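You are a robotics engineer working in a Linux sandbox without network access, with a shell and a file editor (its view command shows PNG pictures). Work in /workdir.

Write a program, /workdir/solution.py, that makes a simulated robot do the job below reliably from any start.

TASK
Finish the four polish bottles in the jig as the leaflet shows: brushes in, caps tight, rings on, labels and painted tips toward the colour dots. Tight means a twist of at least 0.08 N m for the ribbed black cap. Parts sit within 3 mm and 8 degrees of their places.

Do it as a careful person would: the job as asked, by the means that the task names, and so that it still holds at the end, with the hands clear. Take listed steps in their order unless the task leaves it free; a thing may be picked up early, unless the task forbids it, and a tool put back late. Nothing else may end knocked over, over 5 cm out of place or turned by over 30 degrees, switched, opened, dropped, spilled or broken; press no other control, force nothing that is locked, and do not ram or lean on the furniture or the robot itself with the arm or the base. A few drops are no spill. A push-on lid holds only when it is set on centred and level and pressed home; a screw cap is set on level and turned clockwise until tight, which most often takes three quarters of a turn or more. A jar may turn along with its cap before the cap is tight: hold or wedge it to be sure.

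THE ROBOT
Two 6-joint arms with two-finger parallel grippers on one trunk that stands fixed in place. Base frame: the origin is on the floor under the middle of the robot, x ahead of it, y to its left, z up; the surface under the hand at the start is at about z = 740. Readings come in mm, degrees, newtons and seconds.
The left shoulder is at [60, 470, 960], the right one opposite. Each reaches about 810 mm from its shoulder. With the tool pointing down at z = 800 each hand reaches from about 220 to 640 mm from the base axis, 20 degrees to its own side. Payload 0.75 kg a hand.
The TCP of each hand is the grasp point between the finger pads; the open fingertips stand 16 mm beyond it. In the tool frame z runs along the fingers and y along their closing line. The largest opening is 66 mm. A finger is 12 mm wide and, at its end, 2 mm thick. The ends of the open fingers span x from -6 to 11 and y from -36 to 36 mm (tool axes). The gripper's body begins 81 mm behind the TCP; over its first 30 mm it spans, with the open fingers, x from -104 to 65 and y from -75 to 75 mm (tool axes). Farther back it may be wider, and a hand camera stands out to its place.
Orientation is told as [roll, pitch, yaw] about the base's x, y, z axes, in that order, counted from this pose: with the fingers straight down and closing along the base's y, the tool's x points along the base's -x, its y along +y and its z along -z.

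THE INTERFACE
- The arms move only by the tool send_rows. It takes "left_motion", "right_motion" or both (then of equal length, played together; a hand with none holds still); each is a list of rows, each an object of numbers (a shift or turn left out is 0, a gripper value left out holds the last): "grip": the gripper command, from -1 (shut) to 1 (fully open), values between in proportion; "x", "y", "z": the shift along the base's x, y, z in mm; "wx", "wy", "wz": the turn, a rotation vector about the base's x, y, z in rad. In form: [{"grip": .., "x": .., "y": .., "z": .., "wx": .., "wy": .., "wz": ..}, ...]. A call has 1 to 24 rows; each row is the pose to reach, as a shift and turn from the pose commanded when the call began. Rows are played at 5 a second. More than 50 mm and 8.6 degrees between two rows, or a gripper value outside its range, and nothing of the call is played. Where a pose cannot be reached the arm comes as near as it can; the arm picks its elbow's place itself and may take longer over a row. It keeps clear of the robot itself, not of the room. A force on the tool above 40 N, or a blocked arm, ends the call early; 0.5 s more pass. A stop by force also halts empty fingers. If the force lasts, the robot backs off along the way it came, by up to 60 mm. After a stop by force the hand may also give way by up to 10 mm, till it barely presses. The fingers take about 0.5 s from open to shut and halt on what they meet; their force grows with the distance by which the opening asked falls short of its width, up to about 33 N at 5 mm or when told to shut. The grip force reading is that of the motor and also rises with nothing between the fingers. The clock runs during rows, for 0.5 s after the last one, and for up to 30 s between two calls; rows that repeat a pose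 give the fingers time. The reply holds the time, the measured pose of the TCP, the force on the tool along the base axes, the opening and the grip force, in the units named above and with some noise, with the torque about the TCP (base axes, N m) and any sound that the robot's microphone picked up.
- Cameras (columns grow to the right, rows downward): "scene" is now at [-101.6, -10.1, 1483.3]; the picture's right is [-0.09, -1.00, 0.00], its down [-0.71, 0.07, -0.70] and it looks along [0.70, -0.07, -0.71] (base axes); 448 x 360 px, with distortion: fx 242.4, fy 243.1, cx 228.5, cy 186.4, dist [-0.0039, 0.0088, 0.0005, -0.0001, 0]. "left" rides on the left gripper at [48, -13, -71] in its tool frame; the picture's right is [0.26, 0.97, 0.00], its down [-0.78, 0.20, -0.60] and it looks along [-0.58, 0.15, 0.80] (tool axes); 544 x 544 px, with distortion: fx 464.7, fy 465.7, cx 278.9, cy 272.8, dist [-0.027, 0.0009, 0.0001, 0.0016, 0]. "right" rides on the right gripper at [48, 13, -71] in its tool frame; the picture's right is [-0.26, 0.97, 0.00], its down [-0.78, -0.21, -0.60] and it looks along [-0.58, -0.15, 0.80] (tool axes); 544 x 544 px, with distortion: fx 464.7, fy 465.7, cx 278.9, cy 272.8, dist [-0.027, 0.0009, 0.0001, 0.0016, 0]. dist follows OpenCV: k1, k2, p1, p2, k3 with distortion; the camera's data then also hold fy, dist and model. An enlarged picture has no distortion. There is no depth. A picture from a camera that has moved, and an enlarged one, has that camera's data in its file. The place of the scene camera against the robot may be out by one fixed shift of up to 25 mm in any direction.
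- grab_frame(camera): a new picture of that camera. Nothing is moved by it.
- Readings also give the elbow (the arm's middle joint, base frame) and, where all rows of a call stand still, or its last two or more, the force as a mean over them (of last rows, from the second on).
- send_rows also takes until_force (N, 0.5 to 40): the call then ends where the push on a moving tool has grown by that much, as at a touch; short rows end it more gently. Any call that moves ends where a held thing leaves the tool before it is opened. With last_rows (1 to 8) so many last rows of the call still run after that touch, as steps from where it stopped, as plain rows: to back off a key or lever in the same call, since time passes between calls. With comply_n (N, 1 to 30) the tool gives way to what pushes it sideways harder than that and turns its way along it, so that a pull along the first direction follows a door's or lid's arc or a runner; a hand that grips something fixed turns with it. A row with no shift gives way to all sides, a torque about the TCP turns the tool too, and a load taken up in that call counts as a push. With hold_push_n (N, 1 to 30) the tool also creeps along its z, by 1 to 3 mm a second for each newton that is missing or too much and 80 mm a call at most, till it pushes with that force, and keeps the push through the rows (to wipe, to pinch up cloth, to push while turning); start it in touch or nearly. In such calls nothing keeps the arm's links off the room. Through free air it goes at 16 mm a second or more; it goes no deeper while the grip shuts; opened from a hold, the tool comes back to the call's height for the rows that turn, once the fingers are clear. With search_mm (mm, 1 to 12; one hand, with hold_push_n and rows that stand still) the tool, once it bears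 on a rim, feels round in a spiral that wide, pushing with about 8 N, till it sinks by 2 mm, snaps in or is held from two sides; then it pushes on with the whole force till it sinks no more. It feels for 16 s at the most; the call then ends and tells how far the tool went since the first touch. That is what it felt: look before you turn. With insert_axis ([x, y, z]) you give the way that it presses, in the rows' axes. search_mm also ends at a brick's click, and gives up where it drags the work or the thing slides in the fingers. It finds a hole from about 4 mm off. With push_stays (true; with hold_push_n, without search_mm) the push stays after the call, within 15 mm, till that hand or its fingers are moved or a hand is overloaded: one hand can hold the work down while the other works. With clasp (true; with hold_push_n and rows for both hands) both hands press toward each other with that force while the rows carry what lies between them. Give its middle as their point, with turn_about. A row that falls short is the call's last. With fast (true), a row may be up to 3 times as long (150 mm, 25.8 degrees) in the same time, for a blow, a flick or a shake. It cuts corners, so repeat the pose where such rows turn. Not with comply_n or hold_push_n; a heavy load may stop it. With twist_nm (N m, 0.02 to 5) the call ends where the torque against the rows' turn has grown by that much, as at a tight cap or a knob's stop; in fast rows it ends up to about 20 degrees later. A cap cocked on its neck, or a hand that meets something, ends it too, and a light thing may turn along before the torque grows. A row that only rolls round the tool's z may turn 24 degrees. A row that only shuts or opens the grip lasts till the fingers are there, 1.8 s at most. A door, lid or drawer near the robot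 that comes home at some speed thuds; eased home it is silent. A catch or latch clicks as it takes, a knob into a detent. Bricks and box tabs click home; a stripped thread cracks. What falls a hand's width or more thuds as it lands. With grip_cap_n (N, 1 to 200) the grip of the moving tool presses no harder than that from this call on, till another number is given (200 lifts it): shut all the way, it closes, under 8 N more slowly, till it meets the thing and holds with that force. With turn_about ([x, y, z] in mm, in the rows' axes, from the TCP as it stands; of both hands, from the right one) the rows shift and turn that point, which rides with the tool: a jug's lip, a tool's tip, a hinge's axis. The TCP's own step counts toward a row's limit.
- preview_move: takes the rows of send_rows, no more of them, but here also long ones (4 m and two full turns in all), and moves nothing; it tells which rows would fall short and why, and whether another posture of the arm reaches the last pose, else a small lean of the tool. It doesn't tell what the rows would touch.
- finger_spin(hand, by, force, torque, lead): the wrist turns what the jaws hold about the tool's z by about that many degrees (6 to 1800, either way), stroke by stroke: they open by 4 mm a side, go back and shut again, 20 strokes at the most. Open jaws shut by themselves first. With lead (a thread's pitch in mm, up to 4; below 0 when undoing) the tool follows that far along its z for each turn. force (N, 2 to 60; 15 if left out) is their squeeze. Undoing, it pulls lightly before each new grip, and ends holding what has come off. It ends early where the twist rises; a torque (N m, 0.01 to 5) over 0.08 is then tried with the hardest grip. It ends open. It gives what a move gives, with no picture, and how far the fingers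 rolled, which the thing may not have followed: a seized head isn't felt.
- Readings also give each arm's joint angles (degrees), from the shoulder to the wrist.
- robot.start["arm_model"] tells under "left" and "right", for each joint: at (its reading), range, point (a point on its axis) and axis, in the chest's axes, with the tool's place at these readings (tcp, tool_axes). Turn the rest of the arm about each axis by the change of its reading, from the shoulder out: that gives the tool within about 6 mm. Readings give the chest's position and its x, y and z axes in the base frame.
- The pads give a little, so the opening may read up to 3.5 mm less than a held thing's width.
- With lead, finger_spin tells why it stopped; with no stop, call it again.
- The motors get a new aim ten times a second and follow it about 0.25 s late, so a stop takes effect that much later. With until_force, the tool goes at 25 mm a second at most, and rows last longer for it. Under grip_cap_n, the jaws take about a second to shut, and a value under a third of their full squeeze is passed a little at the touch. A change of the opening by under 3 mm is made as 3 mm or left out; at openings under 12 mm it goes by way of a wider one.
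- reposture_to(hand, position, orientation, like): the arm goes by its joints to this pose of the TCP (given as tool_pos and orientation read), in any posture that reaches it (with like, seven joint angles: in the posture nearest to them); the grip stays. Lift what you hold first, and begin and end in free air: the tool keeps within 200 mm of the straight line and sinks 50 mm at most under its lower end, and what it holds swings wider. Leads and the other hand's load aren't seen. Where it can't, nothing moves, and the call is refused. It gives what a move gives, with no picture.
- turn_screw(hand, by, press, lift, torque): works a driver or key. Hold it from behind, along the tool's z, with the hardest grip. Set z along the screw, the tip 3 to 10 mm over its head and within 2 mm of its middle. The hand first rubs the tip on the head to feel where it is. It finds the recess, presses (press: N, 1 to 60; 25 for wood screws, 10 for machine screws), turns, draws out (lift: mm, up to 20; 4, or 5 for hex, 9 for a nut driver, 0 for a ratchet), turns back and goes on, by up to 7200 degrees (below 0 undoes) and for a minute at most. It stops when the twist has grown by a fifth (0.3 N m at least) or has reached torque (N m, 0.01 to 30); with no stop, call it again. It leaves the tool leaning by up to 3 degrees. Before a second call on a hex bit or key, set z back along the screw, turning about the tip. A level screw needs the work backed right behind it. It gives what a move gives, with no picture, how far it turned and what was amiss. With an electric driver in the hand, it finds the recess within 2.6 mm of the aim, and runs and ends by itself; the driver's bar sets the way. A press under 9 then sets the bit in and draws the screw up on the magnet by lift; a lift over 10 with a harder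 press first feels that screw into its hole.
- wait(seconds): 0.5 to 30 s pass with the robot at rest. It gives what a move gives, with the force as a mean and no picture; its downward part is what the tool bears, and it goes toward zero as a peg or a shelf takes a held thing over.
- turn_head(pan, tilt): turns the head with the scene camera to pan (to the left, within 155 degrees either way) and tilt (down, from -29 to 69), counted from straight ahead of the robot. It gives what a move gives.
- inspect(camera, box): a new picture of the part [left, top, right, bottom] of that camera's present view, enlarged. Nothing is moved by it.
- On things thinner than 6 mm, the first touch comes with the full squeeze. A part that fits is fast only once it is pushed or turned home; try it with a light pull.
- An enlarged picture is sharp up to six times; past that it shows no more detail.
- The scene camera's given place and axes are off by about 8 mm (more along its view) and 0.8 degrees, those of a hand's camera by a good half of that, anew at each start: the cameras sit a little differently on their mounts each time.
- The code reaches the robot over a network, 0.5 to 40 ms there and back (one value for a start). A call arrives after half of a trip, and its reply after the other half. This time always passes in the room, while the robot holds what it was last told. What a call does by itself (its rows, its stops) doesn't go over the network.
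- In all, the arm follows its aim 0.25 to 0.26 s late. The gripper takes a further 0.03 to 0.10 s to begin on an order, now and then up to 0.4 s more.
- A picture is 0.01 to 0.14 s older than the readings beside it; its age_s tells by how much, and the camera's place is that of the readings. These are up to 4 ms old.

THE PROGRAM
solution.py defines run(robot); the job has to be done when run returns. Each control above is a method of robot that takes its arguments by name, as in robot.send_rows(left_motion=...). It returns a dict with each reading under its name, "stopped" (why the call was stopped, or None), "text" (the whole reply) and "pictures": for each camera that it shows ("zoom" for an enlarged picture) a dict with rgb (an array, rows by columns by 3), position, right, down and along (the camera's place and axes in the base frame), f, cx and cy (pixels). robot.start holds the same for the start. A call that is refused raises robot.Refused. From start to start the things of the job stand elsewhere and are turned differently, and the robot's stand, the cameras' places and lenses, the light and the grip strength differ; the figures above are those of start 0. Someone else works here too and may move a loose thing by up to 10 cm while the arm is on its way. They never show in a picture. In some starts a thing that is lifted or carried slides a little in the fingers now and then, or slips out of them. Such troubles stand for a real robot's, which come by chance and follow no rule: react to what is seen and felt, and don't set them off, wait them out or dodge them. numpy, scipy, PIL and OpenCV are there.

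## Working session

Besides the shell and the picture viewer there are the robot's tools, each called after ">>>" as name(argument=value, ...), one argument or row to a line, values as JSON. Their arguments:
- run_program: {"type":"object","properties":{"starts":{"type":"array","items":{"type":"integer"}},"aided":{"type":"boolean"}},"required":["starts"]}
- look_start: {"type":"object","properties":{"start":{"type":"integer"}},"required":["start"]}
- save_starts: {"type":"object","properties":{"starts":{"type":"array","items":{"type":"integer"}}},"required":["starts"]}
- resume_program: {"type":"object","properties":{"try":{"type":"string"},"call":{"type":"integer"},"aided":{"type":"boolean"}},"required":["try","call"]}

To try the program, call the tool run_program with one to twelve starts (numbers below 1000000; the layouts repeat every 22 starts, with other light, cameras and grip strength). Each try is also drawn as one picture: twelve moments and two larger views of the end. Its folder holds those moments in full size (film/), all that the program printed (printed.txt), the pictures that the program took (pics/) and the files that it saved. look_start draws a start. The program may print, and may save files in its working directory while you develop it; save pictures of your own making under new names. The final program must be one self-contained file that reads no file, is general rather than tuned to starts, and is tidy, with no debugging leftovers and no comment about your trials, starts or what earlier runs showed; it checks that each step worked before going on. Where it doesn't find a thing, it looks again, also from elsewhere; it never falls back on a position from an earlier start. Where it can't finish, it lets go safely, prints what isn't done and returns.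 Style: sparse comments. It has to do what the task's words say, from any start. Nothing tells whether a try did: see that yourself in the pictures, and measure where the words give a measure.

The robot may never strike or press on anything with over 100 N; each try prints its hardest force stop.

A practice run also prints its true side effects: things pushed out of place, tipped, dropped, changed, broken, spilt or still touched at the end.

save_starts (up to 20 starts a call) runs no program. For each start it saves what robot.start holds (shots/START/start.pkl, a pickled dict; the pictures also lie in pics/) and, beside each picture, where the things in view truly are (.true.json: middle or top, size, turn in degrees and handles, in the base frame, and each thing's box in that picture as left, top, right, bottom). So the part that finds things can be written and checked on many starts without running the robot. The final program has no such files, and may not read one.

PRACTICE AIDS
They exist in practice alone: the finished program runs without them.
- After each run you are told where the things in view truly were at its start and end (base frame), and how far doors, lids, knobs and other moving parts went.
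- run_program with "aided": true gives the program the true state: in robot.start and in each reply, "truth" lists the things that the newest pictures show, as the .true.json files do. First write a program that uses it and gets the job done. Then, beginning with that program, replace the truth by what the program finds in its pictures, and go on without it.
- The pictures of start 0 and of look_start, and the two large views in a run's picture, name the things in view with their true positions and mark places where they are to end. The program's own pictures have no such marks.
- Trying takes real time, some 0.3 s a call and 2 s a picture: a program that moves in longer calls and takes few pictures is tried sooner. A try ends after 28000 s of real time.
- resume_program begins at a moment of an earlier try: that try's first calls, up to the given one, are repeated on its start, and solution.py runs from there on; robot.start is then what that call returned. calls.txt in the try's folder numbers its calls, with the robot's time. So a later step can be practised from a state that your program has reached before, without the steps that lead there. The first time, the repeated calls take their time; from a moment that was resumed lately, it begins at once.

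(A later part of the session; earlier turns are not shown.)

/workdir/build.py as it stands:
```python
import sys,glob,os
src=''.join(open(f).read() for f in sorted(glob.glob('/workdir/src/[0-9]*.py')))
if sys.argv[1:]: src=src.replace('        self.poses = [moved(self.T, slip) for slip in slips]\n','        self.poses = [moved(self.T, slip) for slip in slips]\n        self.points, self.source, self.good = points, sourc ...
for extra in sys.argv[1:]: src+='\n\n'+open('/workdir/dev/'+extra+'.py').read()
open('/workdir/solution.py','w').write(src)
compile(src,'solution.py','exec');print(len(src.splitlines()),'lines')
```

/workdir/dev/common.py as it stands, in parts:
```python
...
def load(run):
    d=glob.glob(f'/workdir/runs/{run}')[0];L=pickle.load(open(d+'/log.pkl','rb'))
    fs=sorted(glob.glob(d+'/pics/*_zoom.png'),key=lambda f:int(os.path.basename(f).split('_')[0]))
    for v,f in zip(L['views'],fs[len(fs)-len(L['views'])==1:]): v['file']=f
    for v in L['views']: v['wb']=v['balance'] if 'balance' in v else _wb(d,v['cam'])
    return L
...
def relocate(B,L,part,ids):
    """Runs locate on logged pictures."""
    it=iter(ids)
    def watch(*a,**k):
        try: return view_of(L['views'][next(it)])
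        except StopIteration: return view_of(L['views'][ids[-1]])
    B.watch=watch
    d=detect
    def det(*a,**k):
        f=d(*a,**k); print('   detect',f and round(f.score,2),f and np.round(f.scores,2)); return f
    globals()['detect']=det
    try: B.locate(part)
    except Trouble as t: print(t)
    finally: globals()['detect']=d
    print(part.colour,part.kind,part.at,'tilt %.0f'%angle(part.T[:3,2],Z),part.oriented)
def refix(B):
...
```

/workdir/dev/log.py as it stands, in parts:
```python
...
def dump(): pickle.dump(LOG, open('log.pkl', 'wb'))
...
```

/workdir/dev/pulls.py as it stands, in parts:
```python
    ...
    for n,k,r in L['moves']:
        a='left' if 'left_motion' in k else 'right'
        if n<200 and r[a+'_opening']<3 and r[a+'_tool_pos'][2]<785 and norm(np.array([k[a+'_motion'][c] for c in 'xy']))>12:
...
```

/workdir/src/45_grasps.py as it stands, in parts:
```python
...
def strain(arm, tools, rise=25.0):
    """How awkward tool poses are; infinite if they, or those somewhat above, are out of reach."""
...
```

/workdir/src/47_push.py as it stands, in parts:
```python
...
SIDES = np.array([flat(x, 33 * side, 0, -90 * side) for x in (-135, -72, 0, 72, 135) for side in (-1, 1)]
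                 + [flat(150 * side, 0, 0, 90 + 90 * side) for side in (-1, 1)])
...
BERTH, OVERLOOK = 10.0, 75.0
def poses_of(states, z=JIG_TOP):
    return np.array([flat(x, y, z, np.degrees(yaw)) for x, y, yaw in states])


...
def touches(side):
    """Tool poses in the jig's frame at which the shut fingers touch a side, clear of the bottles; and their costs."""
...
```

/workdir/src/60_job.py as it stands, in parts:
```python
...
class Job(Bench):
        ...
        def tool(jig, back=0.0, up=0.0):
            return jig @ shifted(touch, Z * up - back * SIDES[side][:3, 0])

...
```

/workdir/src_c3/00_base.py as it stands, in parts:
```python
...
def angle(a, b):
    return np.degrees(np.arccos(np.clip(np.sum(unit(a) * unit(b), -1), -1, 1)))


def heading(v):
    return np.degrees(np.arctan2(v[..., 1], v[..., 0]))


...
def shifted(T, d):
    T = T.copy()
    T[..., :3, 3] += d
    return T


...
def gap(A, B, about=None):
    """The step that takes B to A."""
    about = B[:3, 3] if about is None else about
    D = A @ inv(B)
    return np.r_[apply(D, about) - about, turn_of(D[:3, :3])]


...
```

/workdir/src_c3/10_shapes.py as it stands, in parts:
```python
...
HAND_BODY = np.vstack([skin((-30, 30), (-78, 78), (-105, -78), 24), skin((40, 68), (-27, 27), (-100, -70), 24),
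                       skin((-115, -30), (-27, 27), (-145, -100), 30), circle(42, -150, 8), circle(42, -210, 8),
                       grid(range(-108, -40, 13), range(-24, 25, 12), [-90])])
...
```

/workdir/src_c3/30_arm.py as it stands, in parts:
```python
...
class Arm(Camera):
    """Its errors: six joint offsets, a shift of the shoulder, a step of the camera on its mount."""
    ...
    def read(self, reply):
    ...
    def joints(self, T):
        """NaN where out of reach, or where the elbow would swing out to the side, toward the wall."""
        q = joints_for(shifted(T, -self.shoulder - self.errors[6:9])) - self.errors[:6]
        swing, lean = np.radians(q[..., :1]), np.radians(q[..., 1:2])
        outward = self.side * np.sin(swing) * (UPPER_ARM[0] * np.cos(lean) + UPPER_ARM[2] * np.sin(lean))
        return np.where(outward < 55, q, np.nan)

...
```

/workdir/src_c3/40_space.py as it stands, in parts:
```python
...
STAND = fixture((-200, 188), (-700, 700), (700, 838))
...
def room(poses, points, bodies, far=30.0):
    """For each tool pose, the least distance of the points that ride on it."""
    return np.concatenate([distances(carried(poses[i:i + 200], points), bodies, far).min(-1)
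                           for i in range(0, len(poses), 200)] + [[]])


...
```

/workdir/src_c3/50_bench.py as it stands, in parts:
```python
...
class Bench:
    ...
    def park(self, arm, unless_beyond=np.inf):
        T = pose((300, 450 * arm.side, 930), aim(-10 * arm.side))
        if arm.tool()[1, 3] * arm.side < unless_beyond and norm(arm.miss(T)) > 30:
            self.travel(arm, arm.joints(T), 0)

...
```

```bash
cd /workdir && sed -n '/BEFORE/,$p' runs/057_start18/log.txt | cut -c1-200 | head -12; grep "line miss" runs/057_start16/log.txt | cut -c1-120 | head -36 | awk 'NR%9>=4&&NR%9<=7'; python3 - <<'E'
exec(open('/workdir/dev/common.py').read())
L=load('057_start18')
for n,k,r in L['moves']:
    if 129<=n<=134: print(n,r['left_tool_pos'],r['left_orientation'],r['left_joint angles'],r['left_contact_force'],r.get('stopped'))
E
```

```text
[119 201s v40] BEFORE ([297.0, -9.0, 752.0], 87.0, 0) [(93.0, 22), (3.0, 0), (-87.0, 0), (-65.0, 0)] [135.0, -121.0, -21.0, 97.0]
[121 201s v42] find_jig (303.2,-8.6,765.0) yaw 87 tilt 0.0 remote 11 [([297.0, -9.0, 752.0], 87.0, 0)]
[126 201s v47] find_boards (644.5,352.5,748.0) yaw 3 tilt 0.0 | (640.2,-198.1,748.0) yaw -0 tilt 0.0 racked 4
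[126 201s v47] PUSH left 7 shift [  0.25 -58.88 -29.52] cost 5.4 tilt 12 from (303.2,-8.6,765.0) yaw 87 tilt 0.0 astray 767 home [599.6  189.62   2.28]
[129 214s v48]    hover sight left 0.89 n88 change [-0.2  1.2 -0.6  0.1  0.2 -0.1] sd [0.2 0.1 0.4 0.2 0.2 0.1]
[130 216s v48]     line miss [ 0.3  1.1 -0.8  0.2 -0.1 -0.4] F [0.9, -1.7, 3.5]
[132 219s v48]     line miss [ -0.3  -1.6 -13.   -0.    0.    0.2] F [0.4, -1.0, 2.7]
[133 222s v48]     line miss [ 0.9 -0.6 -0.7 -0.3 -0.1 -0.3] F [0.0, 0.3, -5.0]
[133 222s v48]   expect (302.6,-7.5,765.0) yaw 87 tilt 0.0
[136 226s v50] find_jig (303.1,-8.6,765.0) yaw 87 tilt 0.0 remote 11 [([297.0, -9.0, 752.0], 87.0, 0)]
[136 226s v50] PUSH left 7 shift [  0.25 -58.88 -29.52] cost 5.4 tilt 12 from (303.1,-8.6,765.0) yaw 87 tilt 0.0 astray 767 home [599.6  189.62   2.28]
[139 237s v51]    hover sight left 0.90 n92 change [-0.2  1.  -0.8  0.1  0.1 -0.1] sd [0.2 0.1 0.3 0.2 0.2 0.1]
[140 244s v43]     line miss [18.3 -2.7  1.4  0.8 -0.8 -1.2] F [-14.0, -18.1, 8.4]
[141 246s v43]     line miss [ 24.9 -12.1   1.1   0.3  -0.9  -1.7] F [-13.1, -8.6, 4.7]
[142 249s v43]     line miss [ 32.7 -16.8   0.8   0.1  -1.1  -2.9] F [-16.1, -10.7, 6.6]
[143 252s v43]     line miss [ 31.5 -19.1   0.7  -0.2  -1.1  -2.7] F [-15.3, -9.3, 5.1]
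[158 283s v46]     line miss [10.6 -3.9  3.7  0.4 -0.5 -0.6] F [-13.0, -12.4, 4.6]
[159 284s v46]     line miss [14.1 -6.2  4.9  0.8 -0.7 -1. ] F [-13.4, -10.8, 4.4]
[160 286s v46]     line miss [11.2 -4.7  4.1  0.7 -0.9 -0.8] F [-12.6, -12.2, 2.5]
[161 288s v46]     line miss [ 7.2 -2.6  4.6  0.8 -0.9 -0.5] F [-11.6, -12.1, 2.9]
[175 318s v49]     line miss [  1.5 -11.3   2.6  -1.2  -1.   -0.5] F [-9.2, 13.7, 8.4]
[176 320s v49]     line miss [  0.4 -14.4   2.7  -1.6  -1.   -0.8] F [-12.1, 18.5, 13.9]
[177 322s v49]     line miss [  0.5 -13.1   2.8  -1.4  -0.9  -0.3] F [-10.5, 17.8, 10.6]
[178 324s v49]     line miss [ 1.7 -9.4  2.1 -1.2 -0.8 -0.3] F [-11.2, 14.7, 6.6]
[191 349s v52]     line miss [-14.1 -14.5  -0.4   0.    0.5  -1.9] F [9.0, 2.6, -0.4]
[192 352s v52]     line miss [-15.3 -12.1  -4.5   0.2   0.9  -2. ] F [7.9, -0.3, -3.6]
[193 354s v52]     line miss [-25.8 -23.2  -4.1   0.2   0.4  -3.6] F [-1.1, 17.5, 12.0]
[194 357s v52]     line miss [-25.7 -19.2  -4.   -0.1   0.4  -3. ] F [-1.9, 17.6, 11.3]
130 [254.7, 76.2, 825.2] [11.4, -1.3, -80.2] [68.6, 26.4, 0.0, 100.8, -14.3, 50.2, -2.5] [0.9, -1.7, 3.5] None
131 [254.8, 77.4, 816.2] [11.4, -1.2, -80.9] [68.6, 27.2, 0.0, 101.5, -14.6, 48.6, -2.9] [0.7, -2.0, 3.4] None
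132 [255.5, 78.8, 777.7] [11.6, -1.1, -80.7] [68.5, 31.9, 0.0, 102.4, -16.3, 43.3, -0.4] [0.4, -1.0, 2.7] None
133 [254.2, 79.4, 852.9] [11.4, -0.8, -80.4] [68.5, 23.1, 0.0, 99.9, -13.5, 54.6, -4.2] [0.0, 0.3, -5.0] None
134 [293.2, 448.0, 927.8] [0.1, 0.9, -7.5] [5.5, -16.8, 0.0, 133.9, -0.1, 63.8, -2.0] [5.7, -0.8, 0.4] None
```

View /workdir/runs/057_start18/film.png

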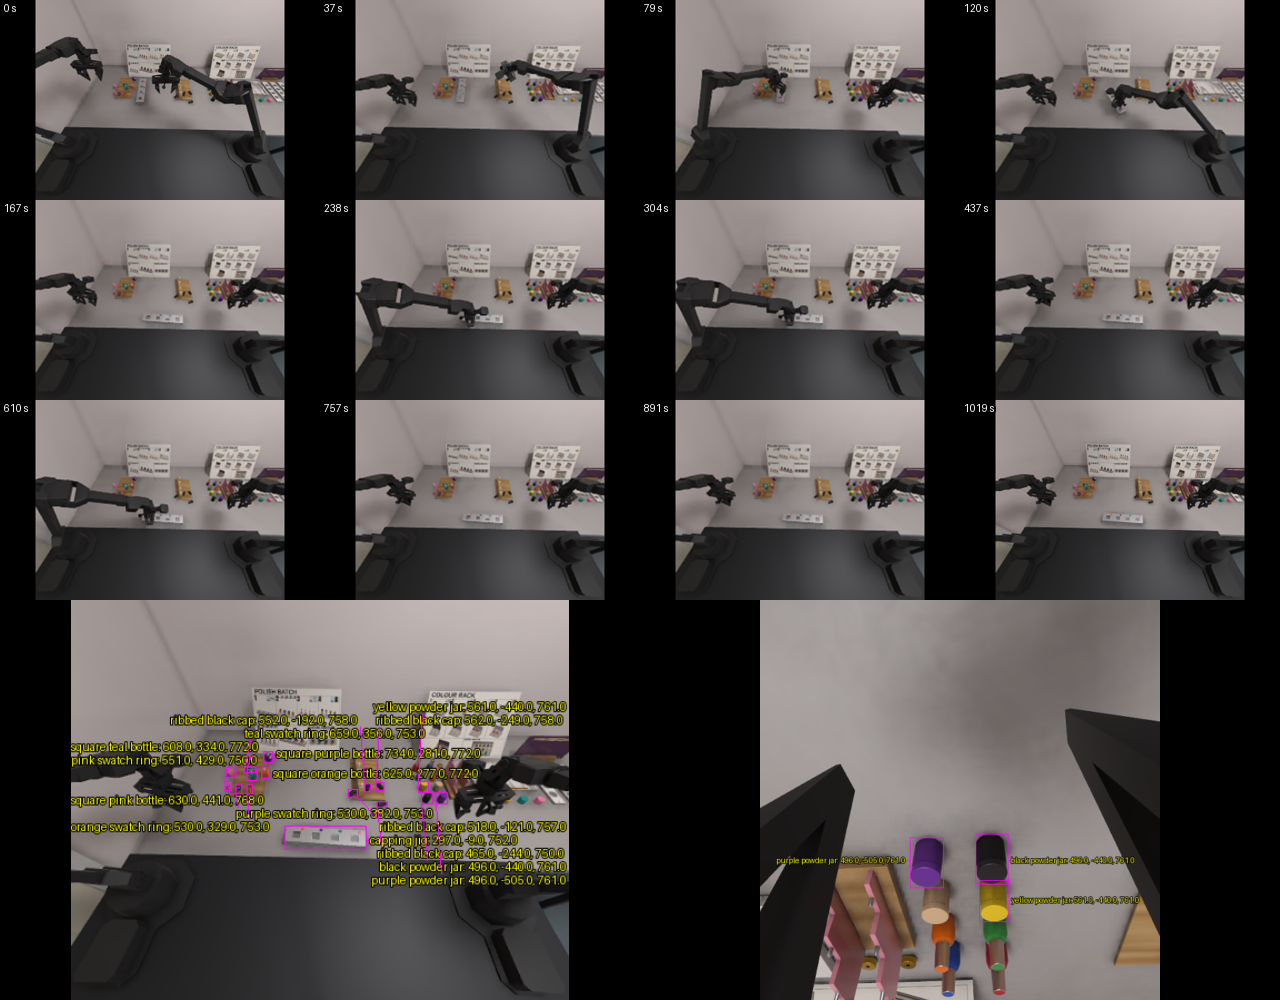

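```bash
cd /workdir && cat > dev/probe.py <<'E'
def run(robot):
    arms = [Arm(robot, 'left'), Arm(robot, 'right')]
    rng = np.random.default_rng(0); rows = []
    for n in range(400):
        st = np.array([[rng.uniform(285, 335), rng.uniform(-25, 25), np.radians(rng.choice([-90, 90]) + rng.uniform(-10, 10))]])
        side = int(rng.integers(0, 5)) * 2 + (st[0, 2] > 0)
        tools, costs = touches(side)
        tools = poses_of(st)[0] @ shifted(tools, -BERTH * SIDES[side][:3, 0])
        arm = arms[n % 2]
        spare = room(tools, HAND_BODY, [STAND], 60)
        ok = np.flatnonzero(np.isfinite(strain(arm, tools, OVERLOOK)) & (spare > -15) & (spare < 45))
        if not len(ok): continue
        i = rng.choice(ok); T = tools[i]
        steps = [gap(P, arm.tool()) * np.r_[1, 1, 1, [np.pi / 180] * 3] for P in (shifted(T, Z * 150), shifted(T, Z * 75), T)]
        r = robot.preview_move(**{arm.name + '_motion': [dict(zip(('x', 'y', 'z', 'wx', 'wy', 'wz', 'grip'), map(float, (*s, -1)))) for s in steps]})
        rows.append((arm.name, T, spare[i], r['text']))
    import pickle; pickle.dump(rows, open('probe.pkl', 'wb'))
    for r in rows[:6]: print(r[0], r[2], r[3][:300])
E
python3 build.py probe
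```

```text
2577 lines
```

>>> run_program(
  starts=[18],
  aided=true,
)

```text
start 18: the program ran to its end; ended at 6 s after 380 calls; force stops 0; side effects: none; picture: runs/058_start18/film.png
truly, at the start (base frame, mm): capping jig middle [593.0, 189.0, 752.0], turned 2.0 degrees; square pink bottle middle [630.0, 441.0, 768.0], turned 135.0 degrees; bottle brush middle [527.0, -159.0, 778.0], turned -90.0 degrees; pink swatch ring middle [551.0, 429.0, 750.0], turned 93.0 degrees; square teal bottle middle [608.0, 334.0, 772.0], turned -121.0 degrees; bottle brush middle [593.0, -159.0, 778.0], turned -90.0 degrees; teal swatch ring middle [659.0, 356.0, 753.0], turned 3.0 degrees; square purple bottle middle [734.0, 281.0, 772.0], turned -21.0 degrees; bottle brush middle [659.0, -159.0, 778.0], turned -90.0 degrees; purple swatch ring middle [530.0, 382.0, 753.0], turned -87.0 degrees; square orange bottle middle [625.0, 277.0, 772.0], turned 97.0 degrees; bottle brush middle [725.0, -159.0, 778.0], turned -90.0 degrees; orange swatch ring middle [530.0, 329.0, 753.0], turned -65.0 degrees; ribbed black cap middle [518.0, -121.0, 757.0], turned 118.0 degrees; ribbed black cap middle [564.0, -251.0, 758.0], turned 156.0 degrees; ribbed black cap middle [465.0, -244.0, 750.0], turned -159.0 degrees
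truly, at the end (base frame, mm): capping jig middle [593.0, 189.0, 752.0], turned 2.0 degrees; square pink bottle middle [630.0, 441.0, 768.0], turned 135.0 degrees; bottle brush middle [527.0, -159.0, 778.0], turned -90.0 degrees; pink swatch ring middle [551.0, 429.0, 750.0], turned 93.0 degrees; square teal bottle middle [608.0, 334.0, 772.0], turned -121.0 degrees; bottle brush middle [593.0, -159.0, 778.0], turned -90.0 degrees; teal swatch ring middle [659.0, 356.0, 753.0], turned 3.0 degrees; square purple bottle middle [734.0, 281.0, 772.0], turned -21.0 degrees; bottle brush middle [659.0, -159.0, 778.0], turned -90.0 degrees; purple swatch ring middle [530.0, 382.0, 753.0], turned -87.0 degrees; square orange bottle middle [625.0, 277.0, 772.0], turned 97.0 degrees; bottle brush middle [725.0, -159.0, 778.0], turned -90.0 degrees; orange swatch ring middle [530.0, 329.0, 753.0], turned -65.0 degrees; ribbed black cap middle [518.0, -121.0, 757.0], turned 118.0 degrees; ribbed black cap middle [564.0, -251.0, 758.0], turned 156.0 degrees; ribbed black cap middle [465.0, -244.0, 750.0], turned -159.0 degrees
left 35.204490880977744 every row is in reach
right 7.5950929345899 every row is in reach
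left -4.8809375508161 every row is in reach
right -12.451918002293326 every row is in reach
left 6.0 every row is in reach
right -12.417796000190606 every row is in reach
```

```bash
cd /workdir && python3 - <<'E'
exec(open('/workdir/dev/common.py').read())
rows=pickle.load(open('runs/058_start18/probe.pkl','rb'))
bad=[r for r in rows if 'every row' not in r[3]]
print(len(rows),len(bad))
for r in sorted(bad,key=lambda r:-r[2])[:14]: print(r[0],round(r[2]),r[1][:3,3].round(),'tilt %.0f'%angle(r[1][:3,2],-Z),r[3][:260].replace('\n',' | '))
for lo in range(-15,45,5):
    s=[r for r in rows if lo<=r[2]<lo+5]; print(lo,len(s),sum('every row' not in r[3] for r in s))
L=load('057_start18')
for n,k,r in L['moves']:
    if 129<=n<=133: print(n,{a:(round(b,3)) for a,b in k['left_motion'].items()},r['left_tool_pos'],r['t'],[x for x in r if x not in L['moves'][0][2]])
E
grep -n "" runs/057_start18/calls.txt | sed -n 128,135p
```

```text
380 204
left 18 [269.  -8. 766.] tilt 0 left hand would fall short: row 1, 2, 3 (row 1: the arm would meet the other arm; short by 77.0 mm and 30.0 degrees; another posture of the arm reaches the last pose)
left 18 [270.  71. 766.] tilt 0 left hand would fall short: row 1, 2, 3 (row 1: joint 6 at its end (1 is at the shoulder); short by 99.0 mm and 44.0 degrees; another posture of the arm reaches the last pose)
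left 17 [289.  62. 766.] tilt 12 left hand would fall short: row 1, 2, 3 (row 1: the arm would meet the other arm; short by 17.0 mm and 2.0 degrees; another posture of the arm reaches the last pose)
left 17 [283.   7. 766.] tilt 12 left hand would fall short: row 1, 2, 3 (row 1: the arm would meet the other arm; short by 89.0 mm and 8.0 degrees; another posture of the arm reaches the last pose)
right 15 [270.  10. 766.] tilt 0 right hand would fall short: row 1, 2, 3 (row 1: joint 6 at its end (1 is at the shoulder); short by 30.0 mm and 36.0 degrees; another posture of the arm reaches the last pose)
right 11 [249.  23. 766.] tilt 0 right hand would fall short: row 1, 2, 3 (row 1: joint 6 at its end (1 is at the shoulder); short by 45.0 mm and 53.0 degrees; another posture of the arm reaches the last pose)
left 9 [246.  44. 766.] tilt 0 left hand would fall short: row 1, 2, 3 (row 1: joint 6 at its end (1 is at the shoulder); short by 107.0 mm and 43.0 degrees; another posture of the arm reaches the last pose)
left 8 [269. -53. 766.] tilt 0 left hand would fall short: row 1, 2, 3 (row 1: the arm would meet the other arm; short by 133.0 mm and 7.0 degrees; another posture of the arm reaches the last pose)
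right 7 [248.  -3. 766.] tilt 0 right hand would fall short: row 1, 2, 3 (row 1: joint 6 at its end (1 is at the shoulder); short by 41.0 mm and 48.0 degrees; another posture of the arm reaches the last pose)
right 7 [ 272. -130.  766.] tilt 12 right hand would fall short: row 1, 2, 3 (row 1: joint 6 at its end (1 is at the shoulder); short by 40.0 mm and 45.0 degrees; another posture of the arm reaches the last pose)
right 7 [ 276. -127.  766.] tilt 12 right hand would fall short: row 1, 2, 3 (row 1: joint 6 at its end (1 is at the shoulder); short by 31.0 mm and 33.0 degrees; another posture of the arm reaches the last pose)
left 7 [279. -85. 767.] tilt 12 left hand would fall short: row 1, 2, 3 (row 1: the arm would meet the other arm; short by 113.0 mm and 9.0 degrees; another posture of the arm reaches the last pose)
left 6 [252. -65. 766.] tilt 0 left hand would fall short: row 1, 2, 3 (row 1: the arm would meet the other arm; short by 145.0 mm and 37.0 degrees; another posture of the arm reaches the last pose)
left 6 [259.  15. 766.] tilt 0 left hand would fall short: row 1, 2, 3 (row 1: joint 6 at its end (1 is at the shoulder); short by 61.0 mm and 20.0 degrees; another posture of the arm reaches the last pose)
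-15 165 108
-10 112 54
-5 35 14
0 25 10
5 28 12
10 8 2
15 5 4
20 0 0
25 1 0
30 0 0
35 1 0
40 0 0
130 {'x': 2.361, 'y': 7.155, 'z': -17.321, 'wx': -0.003, 'wy': 0.013, 'wz': 0.022, 'grip': -1.0} [254.7, 76.2, 825.2] 215.6 []
131 {'x': 0.901, 'y': 1.219, 'z': -7.685, 'wx': 0.004, 'wy': -0.005, 'wz': -0.009, 'grip': -1.0} [254.8, 77.4, 816.2] 217.3 []
132 {'x': 0.489, 'y': -0.357, 'z': -51.394, 'wx': 0.002, 'wy': -0.003, 'wz': 0.006, 'grip': -1.0} [255.5, 78.8, 777.7] 219.3 ['left hand out of reach, approached as far as the arm can']
133 {'x': 1.532, 'y': -5.794, 'z': 88.751, 'wx': -0.031, 'wy': -0.009, 'wz': -0.006, 'grip': -1.0} [254.2, 79.4, 852.9] 222.2 []
128:128 214.5 s send_rows
129:129 214.5 s inspect
130:130 215.6 s send_rows
131:131 217.3 s send_rows
132:132 219.3 s send_rows
133:133 222.2 s send_rows
134:134 226.3 s send_rows
135:135 226.3 s inspect
```

```bash
cd /workdir && cat > dev/probe.py <<'E'
def run(robot):
    B = Job(robot); arms = B.arms
    for arm in arms: B.park(arm)
    rng = np.random.default_rng(0); rows = []
    for n in range(500):
        st = np.array([[rng.uniform(285, 335), rng.uniform(-25, 25), np.radians(rng.choice([-90, 90]) + rng.uniform(-10, 10))]])
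        side = int(rng.integers(0, 5)) * 2 + (st[0, 2] > 0)
        tools, costs = touches(side)
        tools = poses_of(st)[0] @ shifted(tools, -BERTH * SIDES[side][:3, 0])
        arm = arms[n % 2]
        spare = room(tools, HAND_BODY, [STAND], 60)
        ok = np.flatnonzero(np.isfinite(strain(arm, tools, 150)) & (spare > -3) & (spare < 45))
        if not len(ok): continue
        i = rng.choice(ok); T = tools[i]
        path = [arm.tool(q) for q in np.linspace(arm.q, arm.joints(shifted(T, Z * 150)), 9)[1:]] + [shifted(T, Z * h) for h in (100, 60, 30, 15, 0)]
        steps = [gap(P, arm.tool()) * np.r_[1, 1, 1, [np.pi / 180] * 3] for P in path]
        r = robot.preview_move(**{arm.name + '_motion': [dict(zip(('x', 'y', 'z', 'wx', 'wy', 'wz', 'grip'), map(float, (*s, -1)))) for s in steps]})
        rows.append((arm.name, T, spare[i], r['text']))
    import pickle; pickle.dump(rows, open('probe.pkl', 'wb'))
E
python3 build.py probe
```

```text
2578 lines
```

>>> run_program(
  starts=[18],
  aided=true,
)

```text
start 18: the program ran to its end; ended at 14 s after 397 calls; force stops 0; side effects: none; picture: runs/059_start18/film.png
truly, at the start (base frame, mm): capping jig middle [593.0, 189.0, 752.0], turned 2.0 degrees; square pink bottle middle [630.0, 441.0, 768.0], turned 135.0 degrees; bottle brush middle [527.0, -159.0, 778.0], turned -90.0 degrees; pink swatch ring middle [551.0, 429.0, 750.0], turned 93.0 degrees; square teal bottle middle [608.0, 334.0, 772.0], turned -121.0 degrees; bottle brush middle [593.0, -159.0, 778.0], turned -90.0 degrees; teal swatch ring middle [659.0, 356.0, 753.0], turned 3.0 degrees; square purple bottle middle [734.0, 281.0, 772.0], turned -21.0 degrees; bottle brush middle [659.0, -159.0, 778.0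], turned -90.0 degrees; purple swatch ring middle [530.0, 382.0, 753.0], turned -87.0 degrees; square orange bottle middle [625.0, 277.0, 772.0], turned 97.0 degrees; bottle brush middle [725.0, -159.0, 778.0], turned -90.0 degrees; orange swatch ring middle [530.0, 329.0, 753.0], turned -65.0 degrees; ribbed black cap middle [518.0, -121.0, 757.0], turned 118.0 degrees; ribbed black cap middle [564.0, -251.0, 758.0], turned 156.0 degrees; ribbed black cap middle [465.0, -244.0, 750.0], turned -159.0 degrees
truly, at the end (base frame, mm): capping jig middle [593.0, 189.0, 752.0], turned 2.0 degrees; square pink bottle middle [630.0, 441.0, 768.0], turned 135.0 degrees; pink swatch ring middle [551.0, 429.0, 750.0], turned 93.0 degrees; square teal bottle middle [608.0, 334.0, 772.0], turned -121.0 degrees; teal swatch ring middle [659.0, 356.0, 753.0], turned 3.0 degrees; square purple bottle middle [734.0, 281.0, 772.0], turned -21.0 degrees; purple swatch ring middle [530.0, 382.0, 753.0], turned -87.0 degrees; square orange bottle middle [625.0, 277.0, 772.0], turned 97.0 degrees; orange swatch ring middle [530.0, 329.0, 753.0], turned -65.0 degrees; ribbed black cap middle [518.0, -121.0, 757.0], turned 118.0 degrees; ribbed black cap middle [564.0, -251.0, 758.0], turned 156.0 degrees; ribbed black cap middle [465.0, -244.0, 750.0], turned -159.0 degrees; ribbed black cap middle [551.0, -194.0, 758.0], turned 104.0 degrees; black powder jar middle [496.0, -440.0, 761.0], turned -90.0 degrees; purple powder jar middle [496.0, -505.0, 761.0], turned -90.0 degrees; yellow powder jar middle [561.0, -440.0, 761.0], turned -90.0 degrees
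```

```bash
cd /workdir && python3 - <<'E'
exec(open('/workdir/dev/common.py').read())
rows=pickle.load(open('runs/059_start18/probe.pkl','rb'))
bad=[r for r in rows if 'every row' not in r[3]]
print(len(rows),len(bad))
for r in sorted(bad,key=lambda r:-r[2])[:16]: print(r[0],round(r[2]),r[1][:3,3].round(),'tilt %.0f'%angle(r[1][:3,2],-Z),'camera az %.0f'%heading(r[1][:3,0]),r[3][10:170].replace('\n',' | '))
for lo in range(-5,45,5):
    s=[r for r in rows if lo<=r[2]<lo+5]; print(lo,len(s),sum('every row' not in r[3] for r in s))
E
```

```text
395 92
left 18 [278. -27. 766.] tilt 0 camera az -15 would fall short: row 8, 9, 10, 11, 12, 13 (row 8: joint 6 at its end (1 is at the shoulder); short by 14.0 mm and 55.0 degrees; another posture of the arm reac
right 18 [251.  74. 766.] tilt 0 camera az 10  would fall short: row 8, 9, 10, 11, 12, 13 (row 8: joint 6 at its end (1 is at the shoulder); short by 17.0 mm and 63.0 degrees; another posture of the arm rea
right 17 [274.   7. 766.] tilt 0 camera az 35  would fall short: row 8, 9, 10, 11, 12, 13 (row 8: joint 6 at its end (1 is at the shoulder); short by 9.0 mm and 34.0 degrees; another posture of the arm reac
left 17 [289. 147. 766.] tilt 36 camera az 27 would fall short: row 11, 12, 13 (row 11: joint 6 at its end (1 is at the shoulder); short by 12.0 mm and 1.0 degrees; another posture of the arm reaches the la
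right 15 [259.   5. 766.] tilt 0 camera az 21  would fall short: row 8, 9, 10, 11, 12, 13 (row 8: joint 6 at its end (1 is at the shoulder); short by 12.0 mm and 49.0 degrees; another posture of the arm rea
right 11 [258.  -8. 766.] tilt 0 camera az 25  would fall short: row 8, 9, 10, 11, 12, 13 (row 8: joint 6 at its end (1 is at the shoulder); short by 12.0 mm and 45.0 degrees; another posture of the arm rea
right 10 [257.  12. 766.] tilt 0 camera az 25  would fall short: row 8, 9, 10, 11, 12, 13 (row 8: joint 6 at its end (1 is at the shoulder); short by 11.0 mm and 46.0 degrees; another posture of the arm rea
right 9 [244.  24. 766.] tilt 0 camera az 15  would fall short: row 8, 9, 10, 11, 12, 13 (row 8: joint 6 at its end (1 is at the shoulder); short by 14.0 mm and 57.0 degrees; another posture of the arm rea
right 9 [252.  56. 766.] tilt 0 camera az 22  would fall short: row 8, 9, 10, 11, 12, 13 (row 8: joint 6 at its end (1 is at the shoulder); short by 14.0 mm and 51.0 degrees; another posture of the arm rea
left 8 [269. 124. 766.] tilt 0 camera az -43 would fall short: row 7, 8, 9, 10, 11, 12, 13 (row 7: joint 6 at its end (1 is at the shoulder); short by 7.0 mm and 39.0 degrees; another posture of the arm re
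left 8 [265. -62. 766.] tilt 0 camera az -38 would fall short: row 7, 8, 9, 10, 11, 12, 13 (row 7: joint 6 at its end (1 is at the shoulder); short by 14.0 mm and 52.0 degrees; another posture of the arm r
right 8 [250.  13. 766.] tilt 0 camera az 22  would fall short: row 8, 9, 10, 11, 12, 13 (row 8: joint 6 at its end (1 is at the shoulder); short by 12.0 mm and 50.0 degrees; another posture of the arm rea
right 7 [ 227. -146.  766.] tilt 12 camera az 17  would fall short: row 8, 9, 10, 11, 12, 13 (row 8: joint 6 at its end (1 is at the shoulder); short by 6.0 mm and 37.0 degrees; another posture of the arm reac
right 7 [ 226. -137.  766.] tilt 12 camera az 17  would fall short: row 8, 9, 10, 11, 12, 13 (row 8: joint 6 at its end (1 is at the shoulder); short by 7.0 mm and 37.0 degrees; another posture of the arm reac
left 7 [266.  17. 766.] tilt 0 camera az -42 would fall short: row 7, 8, 9, 10, 11, 12, 13 (row 7: joint 6 at its end (1 is at the shoulder); short by 11.0 mm and 45.0 degrees; another posture of the arm r
left 7 [237. 120. 766.] tilt 0 camera az -12 would fall short: row 8, 9, 10, 11, 12, 13 (row 8: joint 6 at its end (1 is at the shoulder); short by 9.0 mm and 54.0 degrees; another posture of the arm reach
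-5 106 17
0 95 18
5 129 50
10 29 3
15 28 4
20 6 0
25 0 0
30 1 0
35 1 0
40 0 0
```

```bash
cd /workdir && ls && ls src && wc -l src/* && cat build.py
```

```text
build.py
dev
layouts.txt
lg
ln
m1.png
m2.png
mont.py
pics
runs
shots
sm
solution.py
src
src_c3
start0
vw
00_base.py
10_shapes.py
20_vision.py
25_find.py
30_arm.py
40_space.py
45_grasps.py
47_push.py
50_bench.py
60_job.py
   175 src/00_base.py
   187 src/10_shapes.py
   240 src/20_vision.py
   262 src/25_find.py
   293 src/30_arm.py
    92 src/40_space.py
   252 src/45_grasps.py
    86 src/47_push.py
   350 src/50_bench.py
   619 src/60_job.py
  2556 total
import sys,glob,os
src=''.join(open(f).read() for f in sorted(glob.glob('/workdir/src/[0-9]*.py')))
if sys.argv[1:]: src=src.replace('        self.poses = [moved(self.T, slip) for slip in slips]\n','        self.poses = [moved(self.T, slip) for slip in slips]\n        self.points, self.source, self.good = points, source, good\n')
for extra in sys.argv[1:]: src+='\n\n'+open('/workdir/dev/'+extra+'.py').read()
open('/workdir/solution.py','w').write(src)
compile(src,'solution.py','exec');print(len(src.splitlines()),'lines')
```

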